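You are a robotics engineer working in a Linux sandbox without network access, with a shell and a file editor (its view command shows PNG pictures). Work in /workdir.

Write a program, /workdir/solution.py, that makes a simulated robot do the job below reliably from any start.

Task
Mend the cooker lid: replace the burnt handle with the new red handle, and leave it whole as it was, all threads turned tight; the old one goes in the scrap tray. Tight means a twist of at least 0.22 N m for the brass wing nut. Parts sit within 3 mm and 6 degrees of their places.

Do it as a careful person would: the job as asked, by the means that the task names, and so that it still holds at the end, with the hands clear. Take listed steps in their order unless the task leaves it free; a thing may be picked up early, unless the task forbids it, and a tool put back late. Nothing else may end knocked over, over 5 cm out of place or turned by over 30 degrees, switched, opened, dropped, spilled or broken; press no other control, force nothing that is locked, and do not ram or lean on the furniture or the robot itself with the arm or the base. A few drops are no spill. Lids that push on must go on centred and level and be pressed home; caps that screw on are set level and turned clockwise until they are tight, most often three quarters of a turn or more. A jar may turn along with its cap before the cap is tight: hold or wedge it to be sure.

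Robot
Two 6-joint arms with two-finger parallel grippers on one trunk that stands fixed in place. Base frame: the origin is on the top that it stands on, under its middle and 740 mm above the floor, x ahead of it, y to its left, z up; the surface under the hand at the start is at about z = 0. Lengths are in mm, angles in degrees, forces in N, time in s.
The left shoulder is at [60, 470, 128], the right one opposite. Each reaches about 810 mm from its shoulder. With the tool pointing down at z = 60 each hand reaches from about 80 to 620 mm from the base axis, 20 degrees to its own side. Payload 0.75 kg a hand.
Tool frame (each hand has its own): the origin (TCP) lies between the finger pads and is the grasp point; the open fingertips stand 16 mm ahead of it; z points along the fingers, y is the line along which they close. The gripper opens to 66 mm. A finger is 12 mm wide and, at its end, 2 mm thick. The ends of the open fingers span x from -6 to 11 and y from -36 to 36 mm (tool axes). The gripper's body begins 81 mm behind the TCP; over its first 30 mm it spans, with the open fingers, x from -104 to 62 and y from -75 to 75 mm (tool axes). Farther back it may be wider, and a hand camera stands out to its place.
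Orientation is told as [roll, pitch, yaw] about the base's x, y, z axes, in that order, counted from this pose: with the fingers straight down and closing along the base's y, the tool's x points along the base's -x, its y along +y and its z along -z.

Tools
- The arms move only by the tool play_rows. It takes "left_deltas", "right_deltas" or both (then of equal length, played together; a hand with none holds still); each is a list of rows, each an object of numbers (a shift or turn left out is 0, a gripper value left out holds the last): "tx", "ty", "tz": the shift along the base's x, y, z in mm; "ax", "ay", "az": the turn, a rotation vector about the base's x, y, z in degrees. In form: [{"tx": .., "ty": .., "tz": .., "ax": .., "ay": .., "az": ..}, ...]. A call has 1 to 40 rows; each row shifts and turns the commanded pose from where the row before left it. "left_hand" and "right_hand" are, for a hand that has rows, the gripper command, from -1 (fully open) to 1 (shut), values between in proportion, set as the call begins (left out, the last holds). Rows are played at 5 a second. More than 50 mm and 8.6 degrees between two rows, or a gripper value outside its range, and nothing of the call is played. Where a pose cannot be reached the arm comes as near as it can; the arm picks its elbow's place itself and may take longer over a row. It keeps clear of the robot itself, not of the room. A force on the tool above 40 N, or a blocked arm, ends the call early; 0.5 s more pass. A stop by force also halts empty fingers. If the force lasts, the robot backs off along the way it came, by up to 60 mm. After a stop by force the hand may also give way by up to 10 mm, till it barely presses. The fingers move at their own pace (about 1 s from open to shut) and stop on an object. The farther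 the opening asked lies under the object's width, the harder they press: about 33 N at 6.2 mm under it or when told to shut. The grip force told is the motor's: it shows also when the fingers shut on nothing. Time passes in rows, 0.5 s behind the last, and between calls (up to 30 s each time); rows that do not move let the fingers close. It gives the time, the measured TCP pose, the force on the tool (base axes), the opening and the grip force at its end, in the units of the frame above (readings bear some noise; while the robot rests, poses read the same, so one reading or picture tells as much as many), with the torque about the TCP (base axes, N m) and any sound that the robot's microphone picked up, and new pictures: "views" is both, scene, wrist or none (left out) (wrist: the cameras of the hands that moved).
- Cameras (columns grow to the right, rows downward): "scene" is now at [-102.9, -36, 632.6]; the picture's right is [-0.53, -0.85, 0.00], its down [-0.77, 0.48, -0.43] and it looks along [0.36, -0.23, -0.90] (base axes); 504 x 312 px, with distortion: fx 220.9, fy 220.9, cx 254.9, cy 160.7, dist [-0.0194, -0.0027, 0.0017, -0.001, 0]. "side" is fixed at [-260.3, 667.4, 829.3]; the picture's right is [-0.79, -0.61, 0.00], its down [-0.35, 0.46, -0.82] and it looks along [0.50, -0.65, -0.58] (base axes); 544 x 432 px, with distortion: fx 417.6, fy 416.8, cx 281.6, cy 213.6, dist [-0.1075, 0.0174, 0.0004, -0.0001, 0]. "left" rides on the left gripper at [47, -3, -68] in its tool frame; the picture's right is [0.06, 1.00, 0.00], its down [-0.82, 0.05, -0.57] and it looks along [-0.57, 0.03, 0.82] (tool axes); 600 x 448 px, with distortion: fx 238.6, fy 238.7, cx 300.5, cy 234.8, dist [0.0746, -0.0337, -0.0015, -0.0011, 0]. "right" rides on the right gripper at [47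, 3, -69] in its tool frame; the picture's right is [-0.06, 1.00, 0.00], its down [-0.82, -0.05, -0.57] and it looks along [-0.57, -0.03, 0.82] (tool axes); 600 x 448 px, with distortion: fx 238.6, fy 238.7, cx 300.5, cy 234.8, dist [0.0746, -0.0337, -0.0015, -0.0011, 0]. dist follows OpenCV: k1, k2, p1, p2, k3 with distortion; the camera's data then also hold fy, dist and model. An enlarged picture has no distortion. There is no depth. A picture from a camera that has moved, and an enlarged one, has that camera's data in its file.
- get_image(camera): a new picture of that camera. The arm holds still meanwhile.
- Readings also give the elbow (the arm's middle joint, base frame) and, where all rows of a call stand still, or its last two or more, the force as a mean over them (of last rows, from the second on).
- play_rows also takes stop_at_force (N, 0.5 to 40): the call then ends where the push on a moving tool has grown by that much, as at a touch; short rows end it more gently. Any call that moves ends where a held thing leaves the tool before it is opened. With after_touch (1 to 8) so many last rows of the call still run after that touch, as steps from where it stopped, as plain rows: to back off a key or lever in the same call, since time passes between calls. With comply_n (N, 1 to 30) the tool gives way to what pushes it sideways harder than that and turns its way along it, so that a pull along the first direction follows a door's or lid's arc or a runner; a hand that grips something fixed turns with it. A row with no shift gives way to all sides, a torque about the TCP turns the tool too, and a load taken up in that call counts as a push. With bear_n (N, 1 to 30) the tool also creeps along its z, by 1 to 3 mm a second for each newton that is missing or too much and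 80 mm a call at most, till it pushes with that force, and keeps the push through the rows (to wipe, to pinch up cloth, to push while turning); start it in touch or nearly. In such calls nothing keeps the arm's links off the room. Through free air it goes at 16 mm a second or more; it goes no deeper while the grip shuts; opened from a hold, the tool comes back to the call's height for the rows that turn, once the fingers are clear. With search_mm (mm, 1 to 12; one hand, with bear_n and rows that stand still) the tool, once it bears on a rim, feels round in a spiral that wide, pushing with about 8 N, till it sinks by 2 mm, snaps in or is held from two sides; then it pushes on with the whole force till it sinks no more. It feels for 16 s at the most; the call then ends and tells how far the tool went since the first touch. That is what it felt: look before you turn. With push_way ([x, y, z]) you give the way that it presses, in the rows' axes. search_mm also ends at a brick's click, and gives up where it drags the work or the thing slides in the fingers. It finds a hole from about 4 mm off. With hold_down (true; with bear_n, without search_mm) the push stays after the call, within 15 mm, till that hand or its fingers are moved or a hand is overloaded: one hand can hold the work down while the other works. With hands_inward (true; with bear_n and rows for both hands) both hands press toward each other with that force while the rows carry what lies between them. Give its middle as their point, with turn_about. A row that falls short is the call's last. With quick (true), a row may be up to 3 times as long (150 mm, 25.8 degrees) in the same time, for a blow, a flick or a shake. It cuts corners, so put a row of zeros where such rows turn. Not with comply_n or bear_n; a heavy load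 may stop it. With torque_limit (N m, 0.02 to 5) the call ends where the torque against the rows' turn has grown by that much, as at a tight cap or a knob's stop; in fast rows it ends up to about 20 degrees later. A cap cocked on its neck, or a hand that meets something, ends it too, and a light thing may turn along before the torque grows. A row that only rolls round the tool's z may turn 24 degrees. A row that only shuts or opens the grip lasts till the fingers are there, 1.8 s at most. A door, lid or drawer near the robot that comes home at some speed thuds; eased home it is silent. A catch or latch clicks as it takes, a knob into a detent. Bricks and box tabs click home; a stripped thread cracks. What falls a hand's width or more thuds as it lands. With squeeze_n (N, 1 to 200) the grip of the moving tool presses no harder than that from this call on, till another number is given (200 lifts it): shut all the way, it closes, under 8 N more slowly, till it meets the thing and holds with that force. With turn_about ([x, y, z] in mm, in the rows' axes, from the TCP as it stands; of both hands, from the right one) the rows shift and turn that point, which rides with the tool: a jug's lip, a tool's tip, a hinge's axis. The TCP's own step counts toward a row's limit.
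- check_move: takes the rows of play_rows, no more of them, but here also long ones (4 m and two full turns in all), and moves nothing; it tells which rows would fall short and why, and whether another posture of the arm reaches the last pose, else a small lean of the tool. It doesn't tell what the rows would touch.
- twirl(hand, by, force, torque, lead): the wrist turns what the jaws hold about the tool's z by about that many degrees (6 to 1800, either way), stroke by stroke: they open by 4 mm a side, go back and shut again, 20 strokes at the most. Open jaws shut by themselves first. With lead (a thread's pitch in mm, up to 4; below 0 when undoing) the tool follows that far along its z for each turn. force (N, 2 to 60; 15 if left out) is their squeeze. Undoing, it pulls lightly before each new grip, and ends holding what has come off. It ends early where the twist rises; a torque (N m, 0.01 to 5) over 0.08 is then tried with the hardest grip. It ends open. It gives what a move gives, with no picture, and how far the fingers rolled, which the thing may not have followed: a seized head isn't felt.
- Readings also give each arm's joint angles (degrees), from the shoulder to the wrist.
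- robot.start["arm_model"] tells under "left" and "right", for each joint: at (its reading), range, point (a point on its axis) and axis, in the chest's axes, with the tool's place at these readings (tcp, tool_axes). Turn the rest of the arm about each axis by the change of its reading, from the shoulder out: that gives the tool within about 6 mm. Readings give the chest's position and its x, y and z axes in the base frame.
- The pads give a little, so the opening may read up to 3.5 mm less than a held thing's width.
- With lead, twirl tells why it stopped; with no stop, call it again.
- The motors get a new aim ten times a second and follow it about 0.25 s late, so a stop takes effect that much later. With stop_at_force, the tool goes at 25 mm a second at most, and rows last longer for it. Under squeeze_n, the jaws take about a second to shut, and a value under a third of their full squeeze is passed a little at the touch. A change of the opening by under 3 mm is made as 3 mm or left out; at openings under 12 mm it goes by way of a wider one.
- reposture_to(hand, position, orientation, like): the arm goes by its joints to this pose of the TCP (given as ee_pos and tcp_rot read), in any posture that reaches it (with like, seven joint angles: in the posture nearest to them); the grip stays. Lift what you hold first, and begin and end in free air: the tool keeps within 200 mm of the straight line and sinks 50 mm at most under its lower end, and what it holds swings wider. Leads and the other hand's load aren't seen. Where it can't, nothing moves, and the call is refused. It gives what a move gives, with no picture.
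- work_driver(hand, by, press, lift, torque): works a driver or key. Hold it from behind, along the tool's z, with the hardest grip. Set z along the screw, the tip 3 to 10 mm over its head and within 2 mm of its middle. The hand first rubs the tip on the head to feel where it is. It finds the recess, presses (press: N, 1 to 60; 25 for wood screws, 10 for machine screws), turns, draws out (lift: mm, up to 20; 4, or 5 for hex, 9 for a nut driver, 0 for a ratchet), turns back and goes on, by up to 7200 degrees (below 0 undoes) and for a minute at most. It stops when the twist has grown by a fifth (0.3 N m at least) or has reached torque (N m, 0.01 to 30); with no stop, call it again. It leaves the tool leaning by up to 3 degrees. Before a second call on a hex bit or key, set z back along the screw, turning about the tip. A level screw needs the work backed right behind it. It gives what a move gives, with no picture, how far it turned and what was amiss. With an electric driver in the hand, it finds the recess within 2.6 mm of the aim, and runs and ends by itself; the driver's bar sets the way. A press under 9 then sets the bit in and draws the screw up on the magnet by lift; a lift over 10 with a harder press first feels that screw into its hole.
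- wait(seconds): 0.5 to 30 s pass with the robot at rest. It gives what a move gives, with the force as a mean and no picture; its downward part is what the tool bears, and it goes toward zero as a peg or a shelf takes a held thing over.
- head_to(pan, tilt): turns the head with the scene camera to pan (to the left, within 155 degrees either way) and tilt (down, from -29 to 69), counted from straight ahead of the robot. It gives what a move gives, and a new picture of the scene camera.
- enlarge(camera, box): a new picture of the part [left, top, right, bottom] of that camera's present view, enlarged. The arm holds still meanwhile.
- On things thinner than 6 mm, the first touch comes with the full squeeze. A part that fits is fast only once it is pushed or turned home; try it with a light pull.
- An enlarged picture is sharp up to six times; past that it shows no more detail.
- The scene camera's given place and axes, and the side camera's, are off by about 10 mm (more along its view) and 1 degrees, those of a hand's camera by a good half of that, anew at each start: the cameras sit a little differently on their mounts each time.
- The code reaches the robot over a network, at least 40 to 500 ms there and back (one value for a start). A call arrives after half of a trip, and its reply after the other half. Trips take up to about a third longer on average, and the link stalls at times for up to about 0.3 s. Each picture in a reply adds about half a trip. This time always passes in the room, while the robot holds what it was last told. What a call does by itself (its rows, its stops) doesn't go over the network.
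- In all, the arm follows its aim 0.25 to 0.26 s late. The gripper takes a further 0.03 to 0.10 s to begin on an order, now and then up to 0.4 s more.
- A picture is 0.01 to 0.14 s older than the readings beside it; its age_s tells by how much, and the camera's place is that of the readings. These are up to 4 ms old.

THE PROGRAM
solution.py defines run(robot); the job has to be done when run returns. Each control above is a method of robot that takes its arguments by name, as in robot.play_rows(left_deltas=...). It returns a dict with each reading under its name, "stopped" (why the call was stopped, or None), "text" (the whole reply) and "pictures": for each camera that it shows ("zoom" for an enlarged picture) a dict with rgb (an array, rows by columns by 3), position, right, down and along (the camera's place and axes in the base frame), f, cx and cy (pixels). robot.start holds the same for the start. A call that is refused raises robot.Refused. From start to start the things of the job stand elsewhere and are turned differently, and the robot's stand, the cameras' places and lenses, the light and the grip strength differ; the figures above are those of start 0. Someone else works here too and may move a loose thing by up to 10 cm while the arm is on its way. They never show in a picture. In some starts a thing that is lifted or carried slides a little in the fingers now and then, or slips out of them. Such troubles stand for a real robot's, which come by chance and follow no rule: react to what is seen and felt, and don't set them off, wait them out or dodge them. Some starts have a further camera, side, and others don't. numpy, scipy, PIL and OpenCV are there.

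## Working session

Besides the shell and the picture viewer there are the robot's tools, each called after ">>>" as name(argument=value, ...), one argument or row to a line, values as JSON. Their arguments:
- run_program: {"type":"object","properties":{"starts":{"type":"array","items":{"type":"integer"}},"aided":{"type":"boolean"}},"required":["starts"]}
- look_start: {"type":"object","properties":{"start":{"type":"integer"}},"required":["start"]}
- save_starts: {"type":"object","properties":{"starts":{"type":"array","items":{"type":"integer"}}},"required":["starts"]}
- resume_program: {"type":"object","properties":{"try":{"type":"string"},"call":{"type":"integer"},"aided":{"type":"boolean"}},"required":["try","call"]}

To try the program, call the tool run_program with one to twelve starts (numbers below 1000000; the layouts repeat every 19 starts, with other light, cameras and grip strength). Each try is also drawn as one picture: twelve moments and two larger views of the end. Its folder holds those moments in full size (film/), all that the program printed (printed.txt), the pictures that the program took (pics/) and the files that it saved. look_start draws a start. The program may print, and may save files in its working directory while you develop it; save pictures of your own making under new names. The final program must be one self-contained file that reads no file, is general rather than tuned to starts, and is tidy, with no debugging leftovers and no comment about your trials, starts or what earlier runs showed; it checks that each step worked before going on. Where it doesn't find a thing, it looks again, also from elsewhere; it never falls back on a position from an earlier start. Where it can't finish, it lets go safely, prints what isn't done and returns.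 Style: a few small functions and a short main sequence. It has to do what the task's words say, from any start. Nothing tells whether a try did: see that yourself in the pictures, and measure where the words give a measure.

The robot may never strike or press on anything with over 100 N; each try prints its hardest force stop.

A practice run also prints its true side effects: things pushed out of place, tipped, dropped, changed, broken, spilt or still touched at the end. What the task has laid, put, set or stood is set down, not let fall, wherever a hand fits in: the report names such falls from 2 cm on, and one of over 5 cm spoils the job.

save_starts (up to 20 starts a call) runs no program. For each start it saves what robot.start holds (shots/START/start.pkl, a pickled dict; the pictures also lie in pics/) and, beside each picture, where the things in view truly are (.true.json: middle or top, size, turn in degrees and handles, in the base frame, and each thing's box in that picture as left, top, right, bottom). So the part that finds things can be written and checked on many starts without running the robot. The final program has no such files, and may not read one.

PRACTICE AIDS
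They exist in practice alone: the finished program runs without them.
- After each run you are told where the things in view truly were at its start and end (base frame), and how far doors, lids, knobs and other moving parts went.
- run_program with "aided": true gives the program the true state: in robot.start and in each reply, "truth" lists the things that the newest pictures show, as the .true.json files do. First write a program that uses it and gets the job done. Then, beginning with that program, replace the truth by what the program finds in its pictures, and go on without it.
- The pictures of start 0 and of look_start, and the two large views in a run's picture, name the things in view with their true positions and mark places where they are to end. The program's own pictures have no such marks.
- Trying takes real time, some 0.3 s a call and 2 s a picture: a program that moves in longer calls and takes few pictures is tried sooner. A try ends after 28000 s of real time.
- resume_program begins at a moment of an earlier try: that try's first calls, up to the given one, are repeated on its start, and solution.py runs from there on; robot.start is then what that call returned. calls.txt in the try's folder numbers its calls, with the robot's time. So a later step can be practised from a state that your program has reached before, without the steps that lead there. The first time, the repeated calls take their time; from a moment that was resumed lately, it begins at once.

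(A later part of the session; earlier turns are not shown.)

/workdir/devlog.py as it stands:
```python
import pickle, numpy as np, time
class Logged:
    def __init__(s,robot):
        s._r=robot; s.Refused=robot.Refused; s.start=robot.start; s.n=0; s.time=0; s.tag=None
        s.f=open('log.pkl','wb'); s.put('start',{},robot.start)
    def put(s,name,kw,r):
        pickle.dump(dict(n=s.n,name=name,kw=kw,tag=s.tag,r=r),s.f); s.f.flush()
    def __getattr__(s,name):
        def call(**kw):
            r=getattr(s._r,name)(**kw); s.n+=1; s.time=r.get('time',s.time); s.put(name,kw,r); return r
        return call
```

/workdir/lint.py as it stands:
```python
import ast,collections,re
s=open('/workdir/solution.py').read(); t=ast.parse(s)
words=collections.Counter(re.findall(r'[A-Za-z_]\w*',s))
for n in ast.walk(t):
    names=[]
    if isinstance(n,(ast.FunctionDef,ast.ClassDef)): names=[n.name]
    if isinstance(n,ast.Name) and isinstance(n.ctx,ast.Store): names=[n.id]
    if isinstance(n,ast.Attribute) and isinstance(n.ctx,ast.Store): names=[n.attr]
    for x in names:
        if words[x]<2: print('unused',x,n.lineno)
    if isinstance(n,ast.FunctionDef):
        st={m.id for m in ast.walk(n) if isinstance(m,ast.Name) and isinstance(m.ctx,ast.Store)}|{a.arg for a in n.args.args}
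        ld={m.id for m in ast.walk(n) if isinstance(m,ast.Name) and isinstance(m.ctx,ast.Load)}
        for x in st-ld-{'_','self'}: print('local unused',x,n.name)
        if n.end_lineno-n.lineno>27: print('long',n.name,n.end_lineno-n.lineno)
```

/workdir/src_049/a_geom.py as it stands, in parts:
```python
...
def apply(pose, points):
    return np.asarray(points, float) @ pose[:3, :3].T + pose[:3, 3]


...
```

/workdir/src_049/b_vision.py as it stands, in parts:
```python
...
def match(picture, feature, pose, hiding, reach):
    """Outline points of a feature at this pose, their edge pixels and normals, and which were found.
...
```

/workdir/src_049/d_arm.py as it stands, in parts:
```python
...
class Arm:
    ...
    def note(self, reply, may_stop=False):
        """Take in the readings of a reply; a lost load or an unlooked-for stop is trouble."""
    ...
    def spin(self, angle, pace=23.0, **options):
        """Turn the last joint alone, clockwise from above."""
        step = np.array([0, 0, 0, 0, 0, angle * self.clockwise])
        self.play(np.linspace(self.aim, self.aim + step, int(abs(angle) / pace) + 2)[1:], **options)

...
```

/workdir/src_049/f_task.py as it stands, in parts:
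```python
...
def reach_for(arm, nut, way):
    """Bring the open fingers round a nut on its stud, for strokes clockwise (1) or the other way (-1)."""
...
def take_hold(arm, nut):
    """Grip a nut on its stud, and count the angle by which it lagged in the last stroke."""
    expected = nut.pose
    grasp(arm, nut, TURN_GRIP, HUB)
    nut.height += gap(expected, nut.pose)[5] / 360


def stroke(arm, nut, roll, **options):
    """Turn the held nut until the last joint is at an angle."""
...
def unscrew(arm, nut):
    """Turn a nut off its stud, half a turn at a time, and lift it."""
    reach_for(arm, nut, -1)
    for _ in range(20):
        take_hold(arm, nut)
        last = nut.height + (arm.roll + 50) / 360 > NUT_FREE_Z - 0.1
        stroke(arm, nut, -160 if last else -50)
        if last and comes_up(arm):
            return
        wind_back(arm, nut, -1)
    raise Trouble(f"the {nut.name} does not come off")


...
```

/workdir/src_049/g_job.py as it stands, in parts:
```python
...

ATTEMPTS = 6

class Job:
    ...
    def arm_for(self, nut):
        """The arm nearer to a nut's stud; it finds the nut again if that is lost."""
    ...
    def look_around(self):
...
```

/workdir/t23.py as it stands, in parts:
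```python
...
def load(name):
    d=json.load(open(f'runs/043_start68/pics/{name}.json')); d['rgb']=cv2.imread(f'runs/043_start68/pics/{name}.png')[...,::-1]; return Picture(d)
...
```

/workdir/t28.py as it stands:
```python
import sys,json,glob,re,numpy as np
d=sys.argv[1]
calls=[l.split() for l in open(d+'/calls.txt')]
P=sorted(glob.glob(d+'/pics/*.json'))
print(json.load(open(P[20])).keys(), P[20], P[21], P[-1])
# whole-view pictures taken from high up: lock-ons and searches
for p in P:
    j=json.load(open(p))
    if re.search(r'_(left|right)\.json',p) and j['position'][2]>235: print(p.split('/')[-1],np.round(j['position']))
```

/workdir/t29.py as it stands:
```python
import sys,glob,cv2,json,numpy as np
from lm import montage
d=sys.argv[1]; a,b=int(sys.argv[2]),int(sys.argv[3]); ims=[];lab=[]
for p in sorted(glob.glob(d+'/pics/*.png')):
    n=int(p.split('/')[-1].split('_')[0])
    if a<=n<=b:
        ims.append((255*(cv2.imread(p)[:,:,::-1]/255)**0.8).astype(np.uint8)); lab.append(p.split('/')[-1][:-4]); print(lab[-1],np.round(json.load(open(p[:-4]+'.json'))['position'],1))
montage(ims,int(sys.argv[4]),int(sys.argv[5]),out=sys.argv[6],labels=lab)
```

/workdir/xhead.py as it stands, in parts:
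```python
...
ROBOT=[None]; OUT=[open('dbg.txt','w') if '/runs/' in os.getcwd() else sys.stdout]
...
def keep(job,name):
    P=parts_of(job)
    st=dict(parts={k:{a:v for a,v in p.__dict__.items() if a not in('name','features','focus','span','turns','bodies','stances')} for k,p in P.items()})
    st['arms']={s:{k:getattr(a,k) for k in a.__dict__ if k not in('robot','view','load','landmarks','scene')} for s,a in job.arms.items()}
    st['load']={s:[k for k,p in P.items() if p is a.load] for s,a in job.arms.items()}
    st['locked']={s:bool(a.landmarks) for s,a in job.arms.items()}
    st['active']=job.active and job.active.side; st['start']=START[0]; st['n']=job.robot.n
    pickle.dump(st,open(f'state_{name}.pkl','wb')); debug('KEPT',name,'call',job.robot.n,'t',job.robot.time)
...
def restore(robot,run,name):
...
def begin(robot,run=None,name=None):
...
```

```bash
cd /workdir && python3 t29.py runs/052_start77 0 100 4 360 pics/m77.png >/dev/null; cat > solution.py <<'EOF'
import numpy as np
from scipy.spatial.transform import Rotation as R
def run(robot):
    s=robot.start; side='left' if s['left_gripper_width']<20 else 'right'
    def show(tag,r):
        print(tag,np.round(r[side+'_ee_pos'],1),np.round(r[side+'_tcp_rot'],1),'F',r[side+'_wrist_force'],'T',r[side+'_torque'],'w',r[side+'_gripper_width'],'g',r[side+'_grasp_force'],r.get('stopped'))
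    up=R.from_euler('xyz',s[side+'_tcp_rot'],degrees=True).apply([0,0,1])
    show('s',s); print(s[side+'_joint angles'])
    for n in (8,):
        r=robot.play_rows(**{side+'_deltas':[dict(zip(('ax','ay','az'),(up*7.5).tolist()))]*n}); show(n,r)
        robot.enlarge(camera=side,box=[240,180,360,290])
        if r['stopped']: break
EOF
grep -h " stroke " runs/041_start*/dbg.txt | awk '$6>65.9 && $6<66.45 && $3>$4' | head -30
```

```text
#52 stroke 36.97 -49.18 height 66.24 twist -0.04 width 11.9
#222 stroke 32.85 -49.58 height 66.23 twist -0.02 width 11.9
#52 stroke 23.79 -49.84 height 66.2 twist -0.02 width 12.2
#51 stroke 33.74 -49.32 height 66.23 twist -0.06 width 12.1
#221 stroke 30.12 -49.47 height 66.22 twist -0.04 width 12.1
#52 stroke 44.59 -49.95 height 66.26 twist -0.02 width 12.0
#226 stroke 39.56 -49.79 height 66.25 twist -0.05 width 12.0
#53 stroke 31.75 -49.94 height 66.23 twist -0.07 width 12.2
#226 stroke 27.47 -49.29 height 66.21 twist -0.06 width 12.0
#52 stroke 37.08 -49.59 height 66.24 twist -0.07 width 12.2
#228 stroke 33.32 -49.33 height 66.23 twist -0.04 width 11.9
#52 stroke 28.58 -49.23 height 66.22 twist -0.02 width 12.1
#52 stroke 29.76 -49.07 height 66.22 twist -0.05 width 12.1
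#233 stroke 26.21 -49.45 height 66.21 twist -0.08 width 12.1
#51 stroke 41.84 -49.49 height 66.25 twist -0.03 width 12.1
#221 stroke 37.11 -49.44 height 66.24 twist -0.02 width 12.1
```

>>> resume_program(
  try="049_start77",
  call=50,
)

```text
start 77: the program ran to its end; ended at 61 s after 2 calls; force stops 0; side effects: pc nut0 is still touched; picture: runs/053_start77/film.png
truly, at the start (base frame, mm): red handle middle [135.0, -194.0, 8.0], turned -180.0 degrees; brass wing nut middle [350.0, -75.0, 76.0], turned -90.0 degrees; brass wing nut middle [350.0, -135.0, 76.0], turned -90.0 degrees; burnt handle middle [350.0, -152.0, 58.0], turned -90.0 degrees; scrap top [349.0, -359.0, 4.0], turned -16.0 degrees; scrap tray middle [349.0, -359.0, 15.0], turned -16.0 degrees
truly, at the end (base frame, mm): red handle middle [135.0, -194.0, 8.0], turned -180.0 degrees; brass wing nut middle [350.0, -75.0, 76.0], turned -55.0 degrees; brass wing nut middle [350.0, -135.0, 76.0], turned -90.0 degrees; burnt handle middle [350.0, -152.0, 58.0], turned -90.0 degrees; scrap top [349.0, -359.0, 4.0], turned -16.0 degrees; scrap tray middle [349.0, -359.0, 15.0], turned -16.0 degrees; leaflet middle [643.0, 40.0, 133.0], turned -75.0 degrees
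s [352.1 -73.5  86.8] [  2.9  -2.2 -91.7] F [1.4, 1.6, 0.8] T [-0.13, -0.04, 0.01] w 12.6 g 30.1 None
[55.1, 30.0, 0.0, 73.8, -3.7, 76.4, 147.6]
8 [353.1 -73.9  86.8] [ -0.9  -2.1 -32.4] F [-0.3, -1.1, -5.0] T [0.2, -0.21, -0.03] w 12.0 g 30.3 None
```

View /workdir/pics/m77.png

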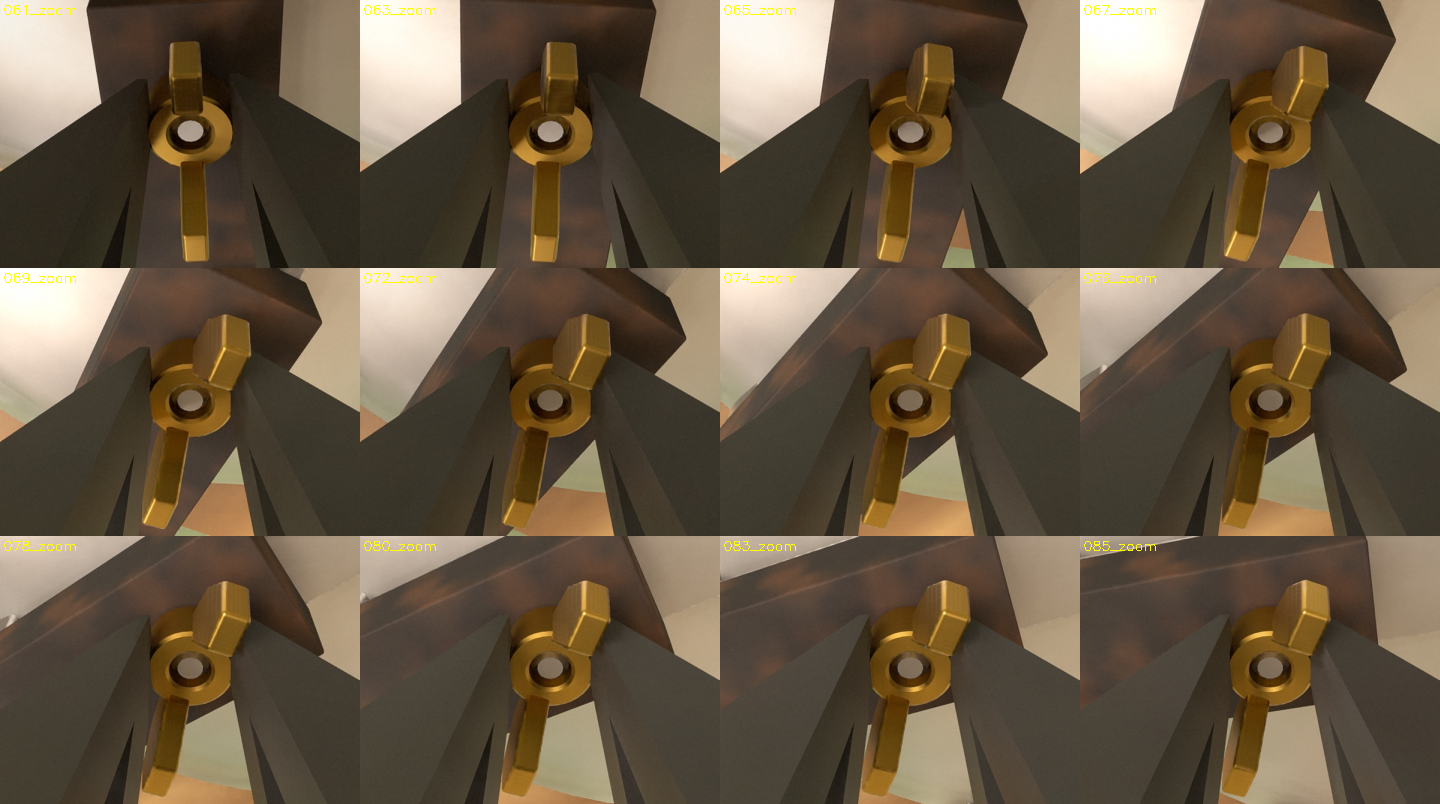

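```bash
cd /workdir && cat > solution.py <<'EOF'
exec(open('/workdir/xhead.py').read())
def run(robot):
    job=begin(robot); job.look_around(); nut=job.scene.nuts[0]
    arm=job.arm_for(nut); reach_for(arm,nut,-1); take_hold(arm,nut); keep(job,'g')
    print('call',job.robot.n,'angles',arm.angles,'aim',arm.aim)
    try: stroke(arm,nut,-50)
    except Trouble as t: print(t)
    print('angles',arm.angles,arm.width)
    L=[]; f=open('log.pkl','rb')
    while True:
        try: L.append(pickle.load(f))
        except EOFError: break
    rows=L[-1]['kw'][arm.side+'_deltas']; print(len(rows),[np.round(list(r.values()),2).tolist() for r in rows[:9:3]])
EOF
```

```text
(no output)
```

>>> run_program(
  starts=[70,77],
  aided=true,
)

```text
start 70: the program ran to its end; ended at 70 s after 51 calls; force stops 0; side effects: pc nut0 is still touched; picture: runs/054_start70/film.png
truly, at the start (base frame, mm): red handle middle [205.0, -239.0, 8.0], turned 5.0 degrees; brass wing nut middle [300.0, 75.0, 76.0], turned -90.0 degrees; brass wing nut middle [300.0, 15.0, 76.0], turned -90.0 degrees; burnt handle middle [300.0, -2.0, 58.0], turned -90.0 degrees; scrap top [439.0, -268.0, 4.0], turned -89.0 degrees; leaflet middle [555.0, 146.0, 133.0], turned -86.0 degrees; scrap tray middle [439.0, -268.0, 15.0], turned -89.0 degrees
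truly, at the end (base frame, mm): red handle middle [205.0, -239.0, 8.0], turned 5.0 degrees; brass wing nut middle [300.0, 75.0, 76.0], turned -33.0 degrees; brass wing nut middle [300.0, 15.0, 76.0], turned -90.0 degrees; burnt handle middle [300.0, -2.0, 58.0], turned -90.0 degrees; scrap top [439.0, -268.0, 4.0], turned -89.0 degrees; leaflet middle [555.0, 146.0, 133.0], turned -86.0 degrees; scrap tray middle [439.0, -268.0, 15.0], turned -89.0 degrees
call 50 angles [ 58.6   25.21  82.15  -1.98  75.17 -31.31] aim [ 58.48  23.73  81.58  -1.9   75.36 -31.44]
angles [58.48 25.21 82.06 -1.9  75.37 49.45] 12.0
12 [[0.02, -0.0, 0.0, -0.14, -0.18, 6.77], [0.02, 0.0, 0.0, -0.14, -0.18, 6.77], [0.01, 0.01, 0.0, -0.14, -0.18, 6.77]]

start 77: the program ran to its end; ended at 67 s after 54 calls; force stops 0; side effects: pc nut0 is still touched; picture: runs/054_start77/film.png
truly, at the start (base frame, mm): red handle middle [135.0, -194.0, 8.0], turned -180.0 degrees; brass wing nut middle [350.0, -75.0, 76.0], turned -90.0 degrees; brass wing nut middle [350.0, -135.0, 76.0], turned -90.0 degrees; burnt handle middle [350.0, -152.0, 58.0], turned -90.0 degrees; scrap top [349.0, -359.0, 4.0], turned -16.0 degrees; scrap tray middle [349.0, -359.0, 15.0], turned -16.0 degrees
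truly, at the end (base frame, mm): red handle middle [135.0, -194.0, 8.0], turned -180.0 degrees; brass wing nut middle [350.0, -75.0, 76.0], turned 85.0 degrees; brass wing nut middle [350.0, -135.0, 76.0], turned -90.0 degrees; burnt handle middle [350.0, -152.0, 58.0], turned -90.0 degrees; scrap top [349.0, -359.0, 4.0], turned -16.0 degrees; scrap tray middle [349.0, -359.0, 15.0], turned -16.0 degrees; leaflet middle [643.0, 40.0, 133.0], turned -75.0 degrees
call 53 angles [ 55.12  30.35  73.85  -3.71  76.06 147.92] aim [ 55.01  28.82  73.48  -3.82  76.05 148.03]
angles [ 55.05  30.32  73.77  -3.88  76.49 -49.32] 12.0
27 [[0.01, 0.0, 0.0, -0.51, 0.1, 7.31], [0.01, 0.0, 0.0, -0.51, 0.1, 7.31], [0.0, 0.01, 0.0, -0.51, 0.1, 7.31]]
```

```bash
cd /workdir && cat > solution.py <<'EOF'
exec(open('/workdir/xhead.py').read())
def run(robot):
    now=robot.start; side='left' if now['left_gripper_width']<20 else 'right'
    robot=ROBOT[0]=Logged(robot)
    job=restore(robot,'054_start70' if side=='left' else '054_start77','g'); arm=job.arms[side]
    off=arm.aim-arm.angles; arm.note(now); arm.aim=arm.angles+off
    print(arm.angles,arm.roll)
    try: arm.spin(-50-arm.roll)
    except Trouble as t: print(t)
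    print('angles',arm.angles,arm.width)
EOF
```

```text
(no output)
```

>>> resume_program(
  try="049_start77",
  call=50,
)

```text
start 77: the program ran to its end; ended at 60 s after 1 calls; force stops 1, the hardest at 54 N; side effects: pc nut0 is still touched; picture: runs/055_start77/film.png
truly, at the start (base frame, mm): red handle middle [135.0, -194.0, 8.0], turned -180.0 degrees; brass wing nut middle [350.0, -75.0, 76.0], turned -90.0 degrees; brass wing nut middle [350.0, -135.0, 76.0], turned -90.0 degrees; burnt handle middle [350.0, -152.0, 58.0], turned -90.0 degrees; scrap top [349.0, -359.0, 4.0], turned -16.0 degrees; scrap tray middle [349.0, -359.0, 15.0], turned -16.0 degrees
truly, at the end (base frame, mm): red handle middle [135.0, -194.0, 8.0], turned -180.0 degrees; brass wing nut middle [350.0, -75.0, 76.0], turned 71.0 degrees; brass wing nut middle [350.0, -135.0, 76.0], turned -90.0 degrees; burnt handle middle [350.0, -152.0, 58.0], turned -90.0 degrees; scrap top [349.0, -359.0, 4.0], turned -16.0 degrees; scrap tray middle [349.0, -359.0, 15.0], turned -16.0 degrees; leaflet middle [643.0, 40.0, 133.0], turned -75.0 degrees
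[ 55.06  30.05  73.78  -3.71  76.41 147.55] 147.5469806939081
the inner wing nut has slipped out of the fingers
angles [ 55.43  29.95  73.5   -2.13  75.7  117.08] 0.0
```

>>> resume_program(
  try="049_start70",
  call=55,
)

```text
start 70: the program ran to its end; ended at 76 s after 1 calls; force stops 0; side effects: pc nut0 is still touched; picture: runs/056_start70/film.png
truly, at the start (base frame, mm): red handle middle [205.0, -239.0, 8.0], turned 5.0 degrees; brass wing nut middle [300.0, 75.0, 76.0], turned -90.0 degrees; brass wing nut middle [300.0, 15.0, 76.0], turned -90.0 degrees; burnt handle middle [300.0, -2.0, 58.0], turned -90.0 degrees; scrap top [439.0, -268.0, 4.0], turned -89.0 degrees; leaflet middle [555.0, 146.0, 133.0], turned -86.0 degrees; scrap tray middle [439.0, -268.0, 15.0], turned -89.0 degrees
truly, at the end (base frame, mm): red handle middle [205.0, -239.0, 8.0], turned 5.0 degrees; brass wing nut middle [300.0, 75.0, 76.0], turned -32.0 degrees; brass wing nut middle [300.0, 15.0, 76.0], turned -90.0 degrees; burnt handle middle [300.0, -2.0, 58.0], turned -90.0 degrees; scrap top [439.0, -268.0, 4.0], turned -89.0 degrees; leaflet middle [555.0, 146.0, 133.0], turned -86.0 degrees; scrap tray middle [439.0, -268.0, 15.0], turned -89.0 degrees
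[ 58.54  25.21  82.2   -1.79  74.99 -31.51] 31.507914100275677
angles [58.38 25.29 82.04 -1.53 75.5  49.14] 12.0
```

```bash
cd /workdir && echo 0 > counter.txt && cat > solution.py <<'EOF'
exec(open('/workdir/xhead.py').read())
VAR=[(7.3,0),(7.0,0),(7.6,0),(4.0,0),(3.6,0),(2.5,0),(8.2,0),(6.5,0),(4.4,0),(3.0,0)]
def run(robot):
    k=int(open('/workdir/counter.txt').read()); open('/workdir/counter.txt','w').write(str(k+1)); pace,_=VAR[k]
    now=robot.start; side='left' if now['left_gripper_width']<20 else 'right'
    robot=ROBOT[0]=Logged(robot)
    job=restore(robot,'054_start70' if side=='left' else '054_start77','g'); arm=job.arms[side]
    off=arm.aim-arm.angles; arm.note(now); arm.aim=arm.angles+off
    n=int(60/pace)
    try: arm.spin(-n*pace+1e-6,pace=pace*1.0001 if 0 else n*pace/(n-0.5))
    except Trouble as t: print(t)
    print('pace',pace,'roll',round(arm.roll,1),arm.width)
EOF
```

```text
(no output)
```

>>> resume_program(
  try="049_start77",
  call=50,
)

```text
start 77: the program ran to its end; ended at 60 s after 1 calls; force stops 1, the hardest at 54 N; side effects: pc nut0 is still touched; picture: runs/057_start77/film.png
truly, at the start (base frame, mm): red handle middle [135.0, -194.0, 8.0], turned -180.0 degrees; brass wing nut middle [350.0, -75.0, 76.0], turned -90.0 degrees; brass wing nut middle [350.0, -135.0, 76.0], turned -90.0 degrees; burnt handle middle [350.0, -152.0, 58.0], turned -90.0 degrees; scrap top [349.0, -359.0, 4.0], turned -16.0 degrees; scrap tray middle [349.0, -359.0, 15.0], turned -16.0 degrees
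truly, at the end (base frame, mm): red handle middle [135.0, -194.0, 8.0], turned -180.0 degrees; brass wing nut middle [350.0, -75.0, 76.0], turned 71.0 degrees; brass wing nut middle [350.0, -135.0, 76.0], turned -90.0 degrees; burnt handle middle [350.0, -152.0, 58.0], turned -90.0 degrees; scrap top [349.0, -359.0, 4.0], turned -16.0 degrees; scrap tray middle [349.0, -359.0, 15.0], turned -16.0 degrees; leaflet middle [643.0, 40.0, 133.0], turned -75.0 degrees
the inner wing nut has slipped out of the fingers
pace 7.3 roll 117.1 0.0
```

>>> resume_program(
  try="049_start77",
  call=50,
)

```text
start 77: the program ran to its end; ended at 60 s after 1 calls; force stops 0; side effects: pc nut0 is still touched; picture: runs/058_start77/film.png
truly, at the start (base frame, mm): red handle middle [135.0, -194.0, 8.0], turned -180.0 degrees; brass wing nut middle [350.0, -75.0, 76.0], turned -90.0 degrees; brass wing nut middle [350.0, -135.0, 76.0], turned -90.0 degrees; burnt handle middle [350.0, -152.0, 58.0], turned -90.0 degrees; scrap top [349.0, -359.0, 4.0], turned -16.0 degrees; scrap tray middle [349.0, -359.0, 15.0], turned -16.0 degrees
truly, at the end (base frame, mm): red handle middle [135.0, -194.0, 8.0], turned -180.0 degrees; brass wing nut middle [350.0, -75.0, 76.0], turned -57.0 degrees; brass wing nut middle [350.0, -135.0, 76.0], turned -90.0 degrees; burnt handle middle [350.0, -152.0, 58.0], turned -90.0 degrees; scrap top [349.0, -359.0, 4.0], turned -16.0 degrees; scrap tray middle [349.0, -359.0, 15.0], turned -16.0 degrees; leaflet middle [643.0, 40.0, 133.0], turned -75.0 degrees
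pace 7.0 roll 92.1 12.0
```

>>> resume_program(
  try="049_start77",
  call=50,
)

```text
start 77: the program ran to its end; ended at 60 s after 1 calls; force stops 1, the hardest at 54 N; side effects: pc nut0 is still touched; picture: runs/059_start77/film.png
truly, at the start (base frame, mm): red handle middle [135.0, -194.0, 8.0], turned -180.0 degrees; brass wing nut middle [350.0, -75.0, 76.0], turned -90.0 degrees; brass wing nut middle [350.0, -135.0, 76.0], turned -90.0 degrees; burnt handle middle [350.0, -152.0, 58.0], turned -90.0 degrees; scrap top [349.0, -359.0, 4.0], turned -16.0 degrees; scrap tray middle [349.0, -359.0, 15.0], turned -16.0 degrees
truly, at the end (base frame, mm): red handle middle [135.0, -194.0, 8.0], turned -180.0 degrees; brass wing nut middle [350.0, -75.0, 77.0], turned 121.0 degrees; brass wing nut middle [350.0, -135.0, 76.0], turned -90.0 degrees; burnt handle middle [350.0, -152.0, 58.0], turned -90.0 degrees; scrap top [349.0, -359.0, 4.0], turned -16.0 degrees; scrap tray middle [349.0, -359.0, 15.0], turned -16.0 degrees; leaflet middle [643.0, 40.0, 133.0], turned -75.0 degrees
the right arm was stopped (stopped in row 6 (right hand): the force on the tool passed its limit at 54 N (the readings are from after the stop); the commanded pose is now the measured one)
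pace 7.6 roll 116.5 3.1
```

>>> resume_program(
  try="049_start77",
  call=50,
)

```text
start 77: the program ran to its end; ended at 62 s after 1 calls; force stops 0; side effects: pc nut0 is still touched; picture: runs/060_start77/film.png
truly, at the start (base frame, mm): red handle middle [135.0, -194.0, 8.0], turned -180.0 degrees; brass wing nut middle [350.0, -75.0, 76.0], turned -90.0 degrees; brass wing nut middle [350.0, -135.0, 76.0], turned -90.0 degrees; burnt handle middle [350.0, -152.0, 58.0], turned -90.0 degrees; scrap top [349.0, -359.0, 4.0], turned -16.0 degrees; scrap tray middle [349.0, -359.0, 15.0], turned -16.0 degrees
truly, at the end (base frame, mm): red handle middle [135.0, -194.0, 8.0], turned -180.0 degrees; brass wing nut middle [350.0, -75.0, 76.0], turned -53.0 degrees; brass wing nut middle [350.0, -135.0, 76.0], turned -90.0 degrees; burnt handle middle [350.0, -152.0, 58.0], turned -90.0 degrees; scrap top [349.0, -359.0, 4.0], turned -16.0 degrees; scrap tray middle [349.0, -359.0, 15.0], turned -16.0 degrees; leaflet middle [643.0, 40.0, 133.0], turned -75.0 degrees
pace 4.0 roll 88.0 12.0
```

>>> resume_program(
  try="049_start77",
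  call=50,
)

```text
start 77: the program ran to its end; ended at 62 s after 1 calls; force stops 0; side effects: pc nut0 is still touched; picture: runs/061_start77/film.png
truly, at the start (base frame, mm): red handle middle [135.0, -194.0, 8.0], turned -180.0 degrees; brass wing nut middle [350.0, -75.0, 76.0], turned -90.0 degrees; brass wing nut middle [350.0, -135.0, 76.0], turned -90.0 degrees; burnt handle middle [350.0, -152.0, 58.0], turned -90.0 degrees; scrap top [349.0, -359.0, 4.0], turned -16.0 degrees; scrap tray middle [349.0, -359.0, 15.0], turned -16.0 degrees
truly, at the end (base frame, mm): red handle middle [135.0, -194.0, 8.0], turned -180.0 degrees; brass wing nut middle [350.0, -75.0, 76.0], turned -56.0 degrees; brass wing nut middle [350.0, -135.0, 76.0], turned -90.0 degrees; burnt handle middle [350.0, -152.0, 58.0], turned -90.0 degrees; scrap top [349.0, -359.0, 4.0], turned -16.0 degrees; scrap tray middle [349.0, -359.0, 15.0], turned -16.0 degrees; leaflet middle [643.0, 40.0, 133.0], turned -75.0 degrees
pace 3.6 roll 90.6 12.0
```

>>> resume_program(
  try="049_start77",
  call=50,
)

```text
start 77: the program ran to its end; ended at 64 s after 1 calls; force stops 0; side effects: pc nut0 is still touched; picture: runs/062_start77/film.png
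truly, at the start (base frame, mm): red handle middle [135.0, -194.0, 8.0], turned -180.0 degrees; brass wing nut middle [350.0, -75.0, 76.0], turned -90.0 degrees; brass wing nut middle [350.0, -135.0, 76.0], turned -90.0 degrees; burnt handle middle [350.0, -152.0, 58.0], turned -90.0 degrees; scrap top [349.0, -359.0, 4.0], turned -16.0 degrees; scrap tray middle [349.0, -359.0, 15.0], turned -16.0 degrees
truly, at the end (base frame, mm): red handle middle [135.0, -194.0, 8.0], turned -180.0 degrees; brass wing nut middle [350.0, -75.0, 76.0], turned -54.0 degrees; brass wing nut middle [350.0, -135.0, 76.0], turned -90.0 degrees; burnt handle middle [350.0, -152.0, 58.0], turned -90.0 degrees; scrap top [349.0, -359.0, 4.0], turned -16.0 degrees; scrap tray middle [349.0, -359.0, 15.0], turned -16.0 degrees; leaflet middle [643.0, 40.0, 133.0], turned -75.0 degrees
pace 2.5 roll 88.4 12.0
```

```bash
cd /workdir && python3 - <<'EOF'
def sub(f,a,b):
    s=open('src/'+f).read(); assert s.count(a)==1,(f,a,s.count(a)); open('src/'+f,'w').write(s.replace(a,b))
sub('f_task.py','''    """Turn a nut off its stud, half a turn at a time, and lift it."""
    reach_for(arm, nut, -1)
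''','''    """Turn a nut off its stud, half a turn at a time and slowly until it is loose, and lift it."""
    reach_for(arm, nut, -1)
    loose = nut.height + 0.1
''')
sub('f_task.py','''        stroke(arm, nut, -160 if last else -50)
''','''        stroke(arm, nut, -160 if last else -50, pace=23 if nut.height > loose else 2.5)
''')
EOF
python3 t28.py runs/049_start72 | tail -12; python3 t28.py runs/049_start79 | tail -12
```

```text
dict_keys(['position', 'right', 'down', 'along', 'f', 'cx', 'cy', 'age_s']) runs/049_start72/pics/058_zoom.json runs/049_start72/pics/070_right.json runs/049_start72/pics/972_zoom.json
000_left.json [242.  18. 311.]
000_right.json [ 221. -228.  406.]
028_right.json [ 247. -144.  241.]
111_right.json [ 254. -152.  238.]
470_right.json [ 279. -336.  270.]
473_right.json [ 279. -336.  270.]
528_right.json [  99. -309.  263.]
dict_keys(['position', 'right', 'down', 'along', 'f', 'cx', 'cy', 'age_s']) runs/049_start79/pics/057_zoom.json runs/049_start79/pics/068_left.json runs/049_start79/pics/939_zoom.json
000_left.json [245.  14. 312.]
000_right.json [ 298. -233.  312.]
027_left.json [233. 119. 276.]
241_right.json [ 180. -117.  236.]
428_right.json [ 281. -284.  267.]
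431_right.json [ 281. -284.  267.]
485_right.json [  61. -238.  266.]
727_right.json [ 149. -110.  269.]
```

```bash
cd /workdir && python3 t29.py runs/049_start72 56 146 4 400 pics/m72.png | tr '\n' ';'; echo; sed -n 50,100p runs/049_start72/calls.txt | tr '\n' ';'
```

```text
057_right [356.9  18.4 153.9];058_zoom [356.9  18.4 153.7];070_right [344.1  18.6 160.2];071_zoom [344.1  18.6 160.2];085_right [344.2  19.3 160.1];086_zoom [344.2  19.3 160.1];096_right [345.1  19.7 160.7];097_zoom [345.1  19.8 160.8];111_right [ 254.1 -151.8  238.4];117_right [345.2  17.  192.2];118_zoom [345.2  16.9 192.3];125_right [348.1  18.9 192.5];126_zoom [348.1  18.8 192.5];133_right [348.1  20.2 188.1];134_zoom [348.1  20.2 188.2];139_right [348.3  19.  162.7];140_zoom [348.3  19.  162.7];
50 64.3 s play_rows;51 65.5 s play_rows;52 67.2 s play_rows;53 73.3 s play_rows;54 75.0 s play_rows;55 75.9 s reposture_to;56 81.5 s play_rows;57 82.8 s wait;58 83.0 s get_image;59 83.4 s enlarge;60 85.2 s play_rows;61 86.3 s play_rows;62 87.4 s play_rows;63 88.5 s play_rows;64 90.3 s play_rows;65 96.6 s play_rows;66 97.8 s play_rows;67 98.8 s reposture_to;68 104.3 s play_rows;69 105.5 s wait;70 105.8 s get_image;71 106.2 s enlarge;72 107.6 s play_rows;73 109.3 s play_rows;74 114.9 s play_rows;75 116.5 s play_rows;76 117.5 s reposture_to;77 123.0 s play_rows;78 124.3 s wait;79 124.5 s get_image;80 124.9 s enlarge;81 126.2 s play_rows;82 127.4 s play_rows;83 129.2 s play_rows;84 130.3 s play_rows;85 131.7 s play_rows;86 132.6 s reposture_to;87 133.6 s reposture_to;88 142.3 s play_rows;89 143.5 s play_rows;90 145.1 s play_rows;91 146.3 s wait;92 146.5 s get_image;93 147.7 s reposture_to;94 155.4 s play_rows;95 156.8 s play_rows;96 158.0 s wait;97 158.2 s get_image;98 158.5 s enlarge;99 159.9 s play_rows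;100 160.8 s reposture_to;
```

View /workdir/pics/m72.png

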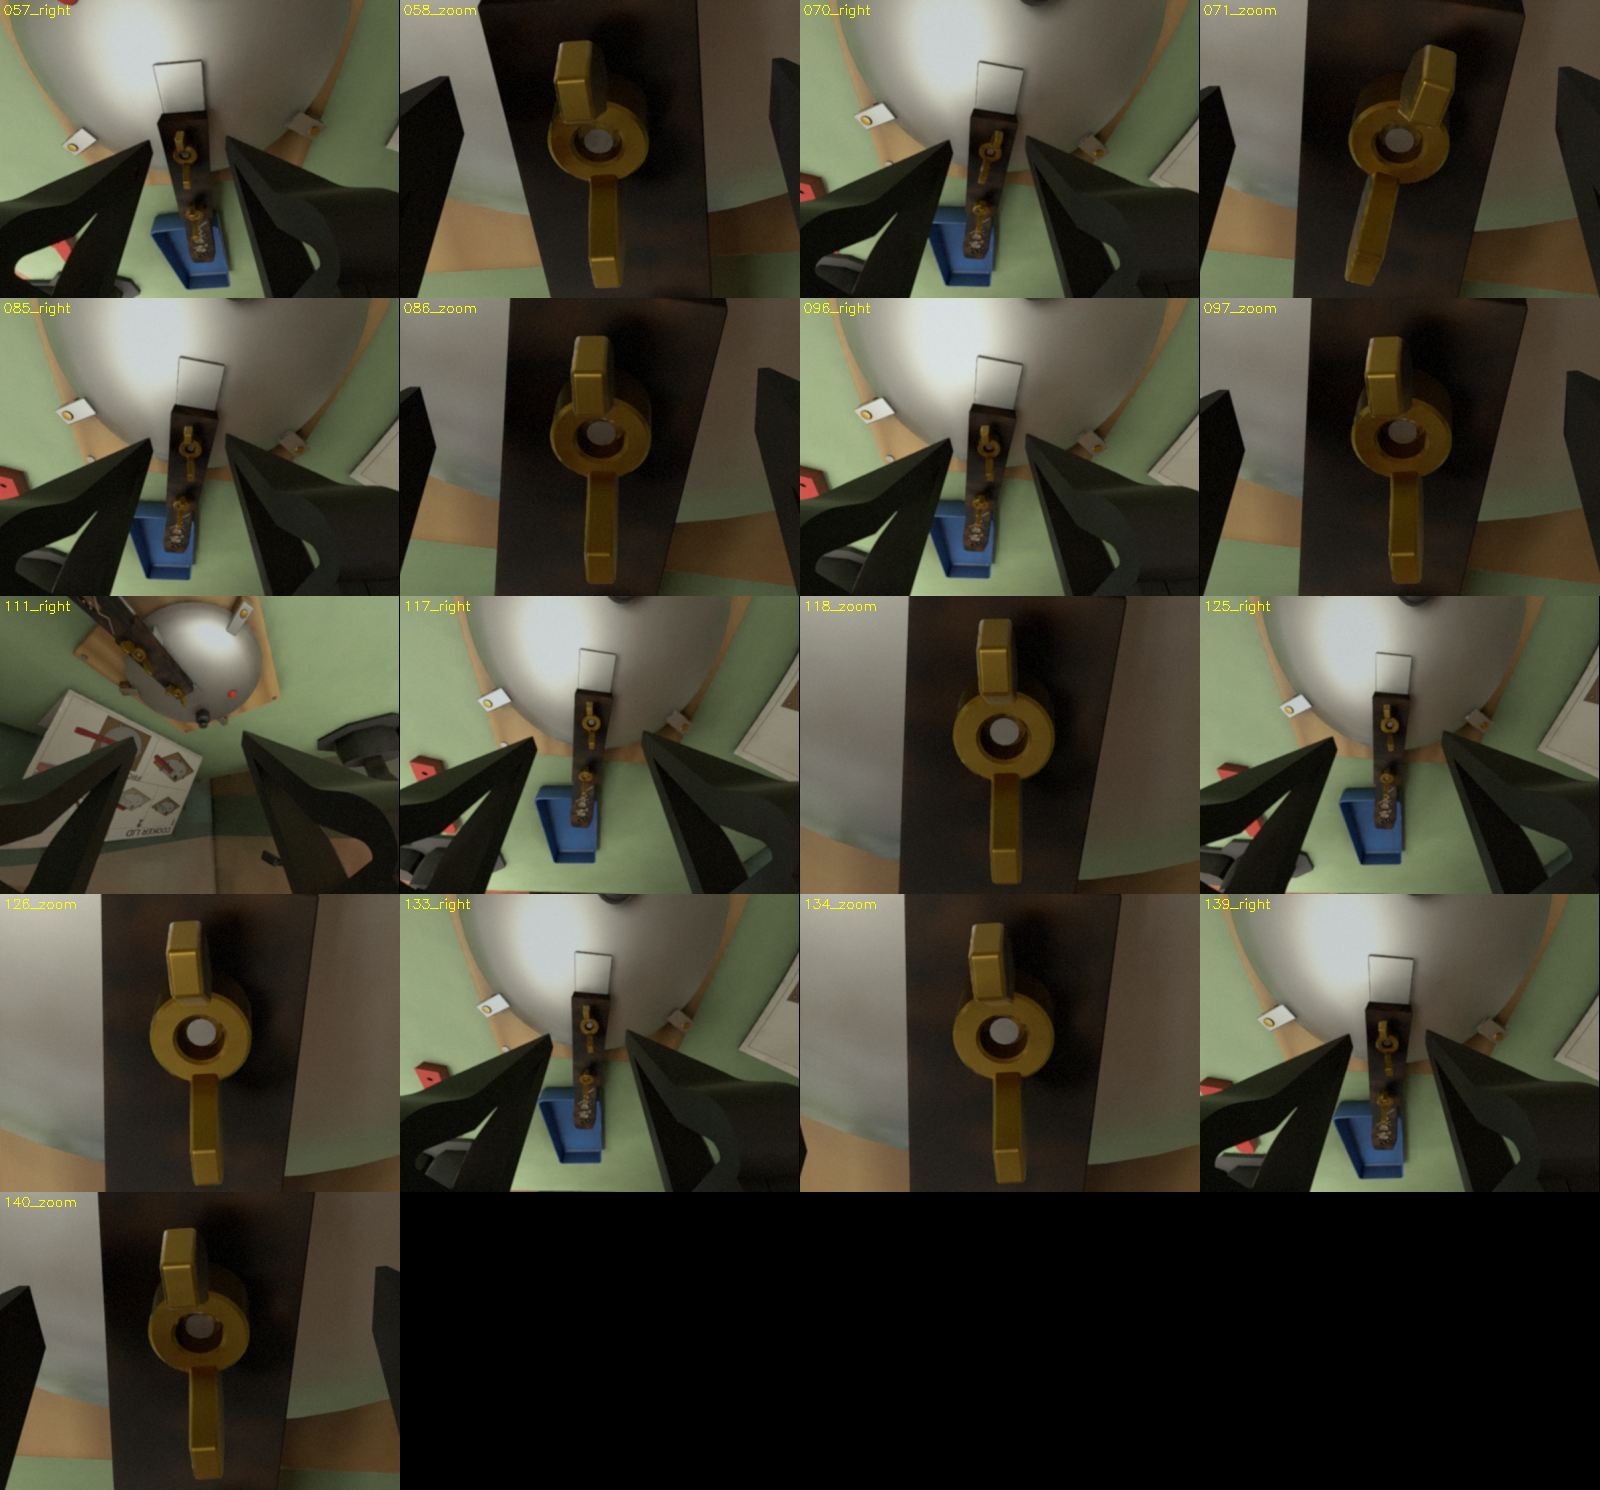

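```bash
cd /workdir && cat > solution.py <<'EOF'
def run(robot):
    r=robot.start; print(r['right_gripper_width'],r['right_grasp_force'],r['right_ee_pos'],r.get('stopped'))
    r=robot.wait(seconds=0.5); print(r['right_gripper_width'],r['right_grasp_force'])
    r=robot.wait(seconds=0.5); print(r['right_gripper_width'],r['right_grasp_force'])
EOF
grep -h "gripped.*nut" runs/04[1]_start*/dbg.txt runs/03[46]_start*/dbg.txt | sed 's/.*width \([0-9.]*\).*/\1/' | sort -n | uniq -c | tr '\n' ';'
```

```text
      1 0.0;      2 2.7;      2 2.8;      6 12.5;     69 12.6;    410 12.7;    435 12.8;    368 12.9;    114 13.0;
```

>>> resume_program(
  try="049_start72",
  call=83,
)

```text
start 72: the program ran to its end; ended at 132 s after 2 calls; force stops 0; side effects: pc nut0 is still touched; picture: runs/063_start72/film.png
truly, at the start (base frame, mm): red handle middle [109.0, -238.0, 8.0], turned -101.0 degrees; brass wing nut middle [350.0, -25.0, 76.0], turned -90.0 degrees; brass wing nut middle [350.0, -85.0, 76.0], turned -90.0 degrees; burnt handle middle [350.0, -102.0, 58.0], turned -90.0 degrees; scrap top [335.0, -297.0, 4.0], turned 96.0 degrees; scrap tray middle [335.0, -297.0, 15.0], turned 96.0 degrees; leaflet middle [636.0, 135.0, 133.0], turned -87.0 degrees
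truly, at the end (base frame, mm): red handle middle [109.0, -238.0, 8.0], turned -101.0 degrees; brass wing nut middle [350.0, -25.0, 77.0], turned 98.0 degrees; brass wing nut middle [350.0, -85.0, 76.0], turned -90.0 degrees; burnt handle middle [350.0, -102.0, 58.0], turned -90.0 degrees; scrap top [335.0, -297.0, 4.0], turned 96.0 degrees; scrap tray middle [335.0, -297.0, 15.0], turned 96.0 degrees; leaflet middle [636.0, 135.0, 133.0], turned -87.0 degrees
2.8 33.1 [350.9, -26.6, 96.0] None
2.8 32.8
2.8 33.2
```

```bash
cd /workdir && grep -B6 "gripped.*nut.* width \(2\.[78]\|0\.0\)" runs/041_start*/dbg.txt runs/03[46]_start*/dbg.txt | cut -c1-220 | sed 's/runs\///; s/\/dbg.txt//' | head -50; python3 - <<'EOF'
import glob,re,numpy as np
z=[];dz=[]
for f in glob.glob('/workdir/runs/041_start*/dbg.txt')+glob.glob('/workdir/runs/03[46]_start*/dbg.txt'):
    T=open(f).read().splitlines()
    for i,l in enumerate(T):
        m=re.match(r'#(\d+) gripped \w+ wing nut ([\d.]+) width',l)
        if m and float(m[2])>60:
            s=[x for x in T[max(0,i-6):i] if ' sight ' in x]
            if s:
                v=np.array(re.search(r'hand moved \[(.*?)\]',s[-1])[1].split(),float); t=np.array(re.search(r'thing \[(.*?)\]',s[-1])[1].split(),float)
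                dz.append((round(v[2]-t[2],2),f.split('/')[3],m[1]))
dz.sort(); print(len(dz),dz[:6],dz[-6:], np.std([d[0] for d in dz]))
EOF
```

```text
041_start48-#708 locate outer wing nut (-20, 0) 0.0 0.73 [397.85 203.49  15.45] 142.69 0.37
041_start48-#708 room -2.96
041_start48-#715 sight outer wing nut 0 hand moved [ 1.73 -0.07 -2.87] thing [ 2.03 -0.26  0.    0.   -0.    0.14] [[125, 159], [13, 13], [0, 0], [0, 0], [14, 14], [0, 0], [0, 0]]
041_start48-#715 settled 0 [-0.61  0.93  4.21 -0.17 -0.12  0.47]
041_start48-#719 sight outer wing nut 0 hand moved [-0.16  0.33  0.16] thing [ 0.19 -0.03  0.    0.   -0.    0.19] [[126, 162], [12, 12], [0, 0], [0, 0], [14, 14], [0, 0], [0, 0]]
041_start48-#720 settled 1 [-0.08  0.31 -0.38  0.16 -0.06  0.23]
041_start48:#721 gripped outer wing nut 14.1 width 2.8 [-0.03 -0.23  0.47 -0.09  0.14 -0.25]
--
041_start51-#545 locate inner wing nut (-20, 0) 0.0 0.68 [383.19 218.94  14.28] 144.14 0.34
041_start51-#545 room -2.47
041_start51-#552 sight inner wing nut 0 hand moved [ 1.69  1.24 -2.24] thing [ 1.09  0.5   0.   -0.    0.   -0.29] [[131, 163], [13, 13], [0, 0], [0, 0], [14, 14], [0, 0], [0, 0]]
041_start51-#552 settled 0 [-0.62  0.27  1.16  0.25 -0.19 -0.23]
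041_start51-#556 sight inner wing nut 0 hand moved [-0.46 -0.28  0.92] thing [-0.42 -0.2  -0.   -0.   -0.   -0.14] [[124, 163], [11, 11], [0, 0], [0, 0], [12, 14], [0, 0], [0, 0]]
041_start51-#559 settled 3 [ 0.67 -0.38  0.03 -0.14 -0.45  0.23]
041_start51:#560 gripped inner wing nut 14.1 width 2.8 [-0.04  0.2   0.11 -0.05  0.33 -0.32]
--
034_start34-#127 sight inner wing nut 0 hand moved [ 0.09 -0.33  0.24] thing [-0.    0.    0.02  0.   -0.   -0.13] [[115, 154], [34, 46], [0, 0], [0, 0], [0, 0], [0, 0], [0, 0]]
034_start34-#130 settled 3 [ 0.39  0.48  0.72  0.51 -0.73 -0.08]
034_start34-#131 gripped inner wing nut 72.08 width 12.8 [ 0.64 -1.47  0.47 -0.55  0.83  0.17]
034_start34-#132 stroke 130.72 -49.15 height 71.53 twist -0.04 width 12.8
034_start34-#137 sight inner wing nut 0 hand moved [-0.35  0.03 -0.18] thing [ 0.    0.   -0.01  0.   -0.   -1.89] [[111, 154], [34, 46], [0, 0], [0, 0], [0, 0], [0, 0], [0, 0]]
034_start34-#141 settled 4 [ 0.21  0.03 -0.13  1.15 -0.71 -0.33]
034_start34:#142 gripped inner wing nut 72.56 width 2.7 [ 0.37  0.47  6.32 -0.96  0.75  0.29]
--
034_start34-#171 sight inner wing nut 0 hand moved [ 0.47 -0.17  0.17] thing [-0.    0.   -0.28  0.    0.    0.26] [[101, 152], [33, 45], [0, 0], [0, 0], [0, 0], [0, 0], [0, 0]]
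034_start34-#173 settled 2 [-0.09  0.77 -0.36  1.19 -0.63  0.11]
034_start34-#174 gripped inner wing nut 72.39 width 12.8 [ 0.47 -0.27  0.53 -1.12  0.76 -0.11]
034_start34-#175 stroke 133.88 -49.48 height 72.04 twist -0.02 width 12.8
034_start34-#180 sight inner wing nut 0 hand moved [-0.    0.05  0.03] thing [-0.   -0.    0.36  0.   -0.   -1.04] [[107, 154], [34, 46], [0, 0], [0, 0], [0, 0], [0, 0], [0, 0]]
034_start34-#183 settled 3 [-0.15  0.7  -1.24  0.12 -0.23 -0.36]
034_start34:#184 gripped inner wing nut 73.26 width 2.7 [ 2.47 -1.26  6.26 -0.09  0.13  0.11]
--
034_start34-#651 sight inner wing nut 0 hand moved [-0.34  0.14 -0.2 ] thing [0.   0.   0.34 0.   0.   1.89] [[109, 155], [16, 26], [0, 0], [0, 0], [0, 0], [0, 0], [0, 0]]
034_start34-#658 settled 7 [ 0.4  -0.46 -0.31 -0.48  0.34  0.07]
034_start34-#659 gripped inner wing nut 68.44 width 12.8 [-0.5  -0.06 -2.83  0.55 -0.12 -0.14]
034_start34-#660 stroke -132.04 50.14 height 67.12 twist 0.03 width 12.0
034_start34-#665 sight inner wing nut 0 hand moved [ 0.11 -0.18  0.04] thing [ 0.    0.   -0.06 -0.   -0.   20.51] [[99, 164], [12, 22], [0, 0], [0, 0], [0, 0], [0, 0], [0, 0]]
034_start34-#673 settled 7 [30.48 -8.54  5.5   0.14 -3.99  1.29]
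034_start34:#674 gripped inner wing nut 67.87 width 0.0 [-23.81   7.24  -8.24   0.73   3.87  -1.85]
1350 [(np.float64(-1.41), '041_start55', '762'), (np.float64(-1.07), '041_start55', '232'), (np.float64(-1.05), '034_start43', '209'), (np.float64(-1.04), '034_start35', '494'), (np.float64(-0.83), '041_start48', '805'), (np.float64(-0.74), '034_start44', '207')] [(np.float64(0.95), '036_start29', '60'), (np.float64(1.01), '036_start29', '231'), (np.float64(1.08), '036_start34', '729'), (np.float64(1.19), '041_start55', '243'), (np.float64(1.24), '041_start55', '753'), (np.float64(1.27), '041_start53', '241')] 0.24039321343264222
```

```bash
cd /workdir && sed -i 's/^ATTEMPTS = 6/ATTEMPTS = 8/' src/g_job.py && python3 build.py && python3 lint.py; awk 'length>120' solution.py; cp -r src src_064; cp solution.py final_064.py; diff final_049.py solution.py
```

```text
1327 lines
unused run 1312
1001c1001
<     """Turn a nut off its stud, half a turn at a time, and lift it."""
---
>     """Turn a nut off its stud, half a turn at a time and slowly until it is loose, and lift it."""
1002a1003
>     loose = nut.height + 0.1
1006c1007
<         stroke(arm, nut, -160 if last else -50)
---
>         stroke(arm, nut, -160 if last else -50, pace=23 if nut.height > loose else 2.5)
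1201c1202
< ATTEMPTS = 6
---
> ATTEMPTS = 8
```

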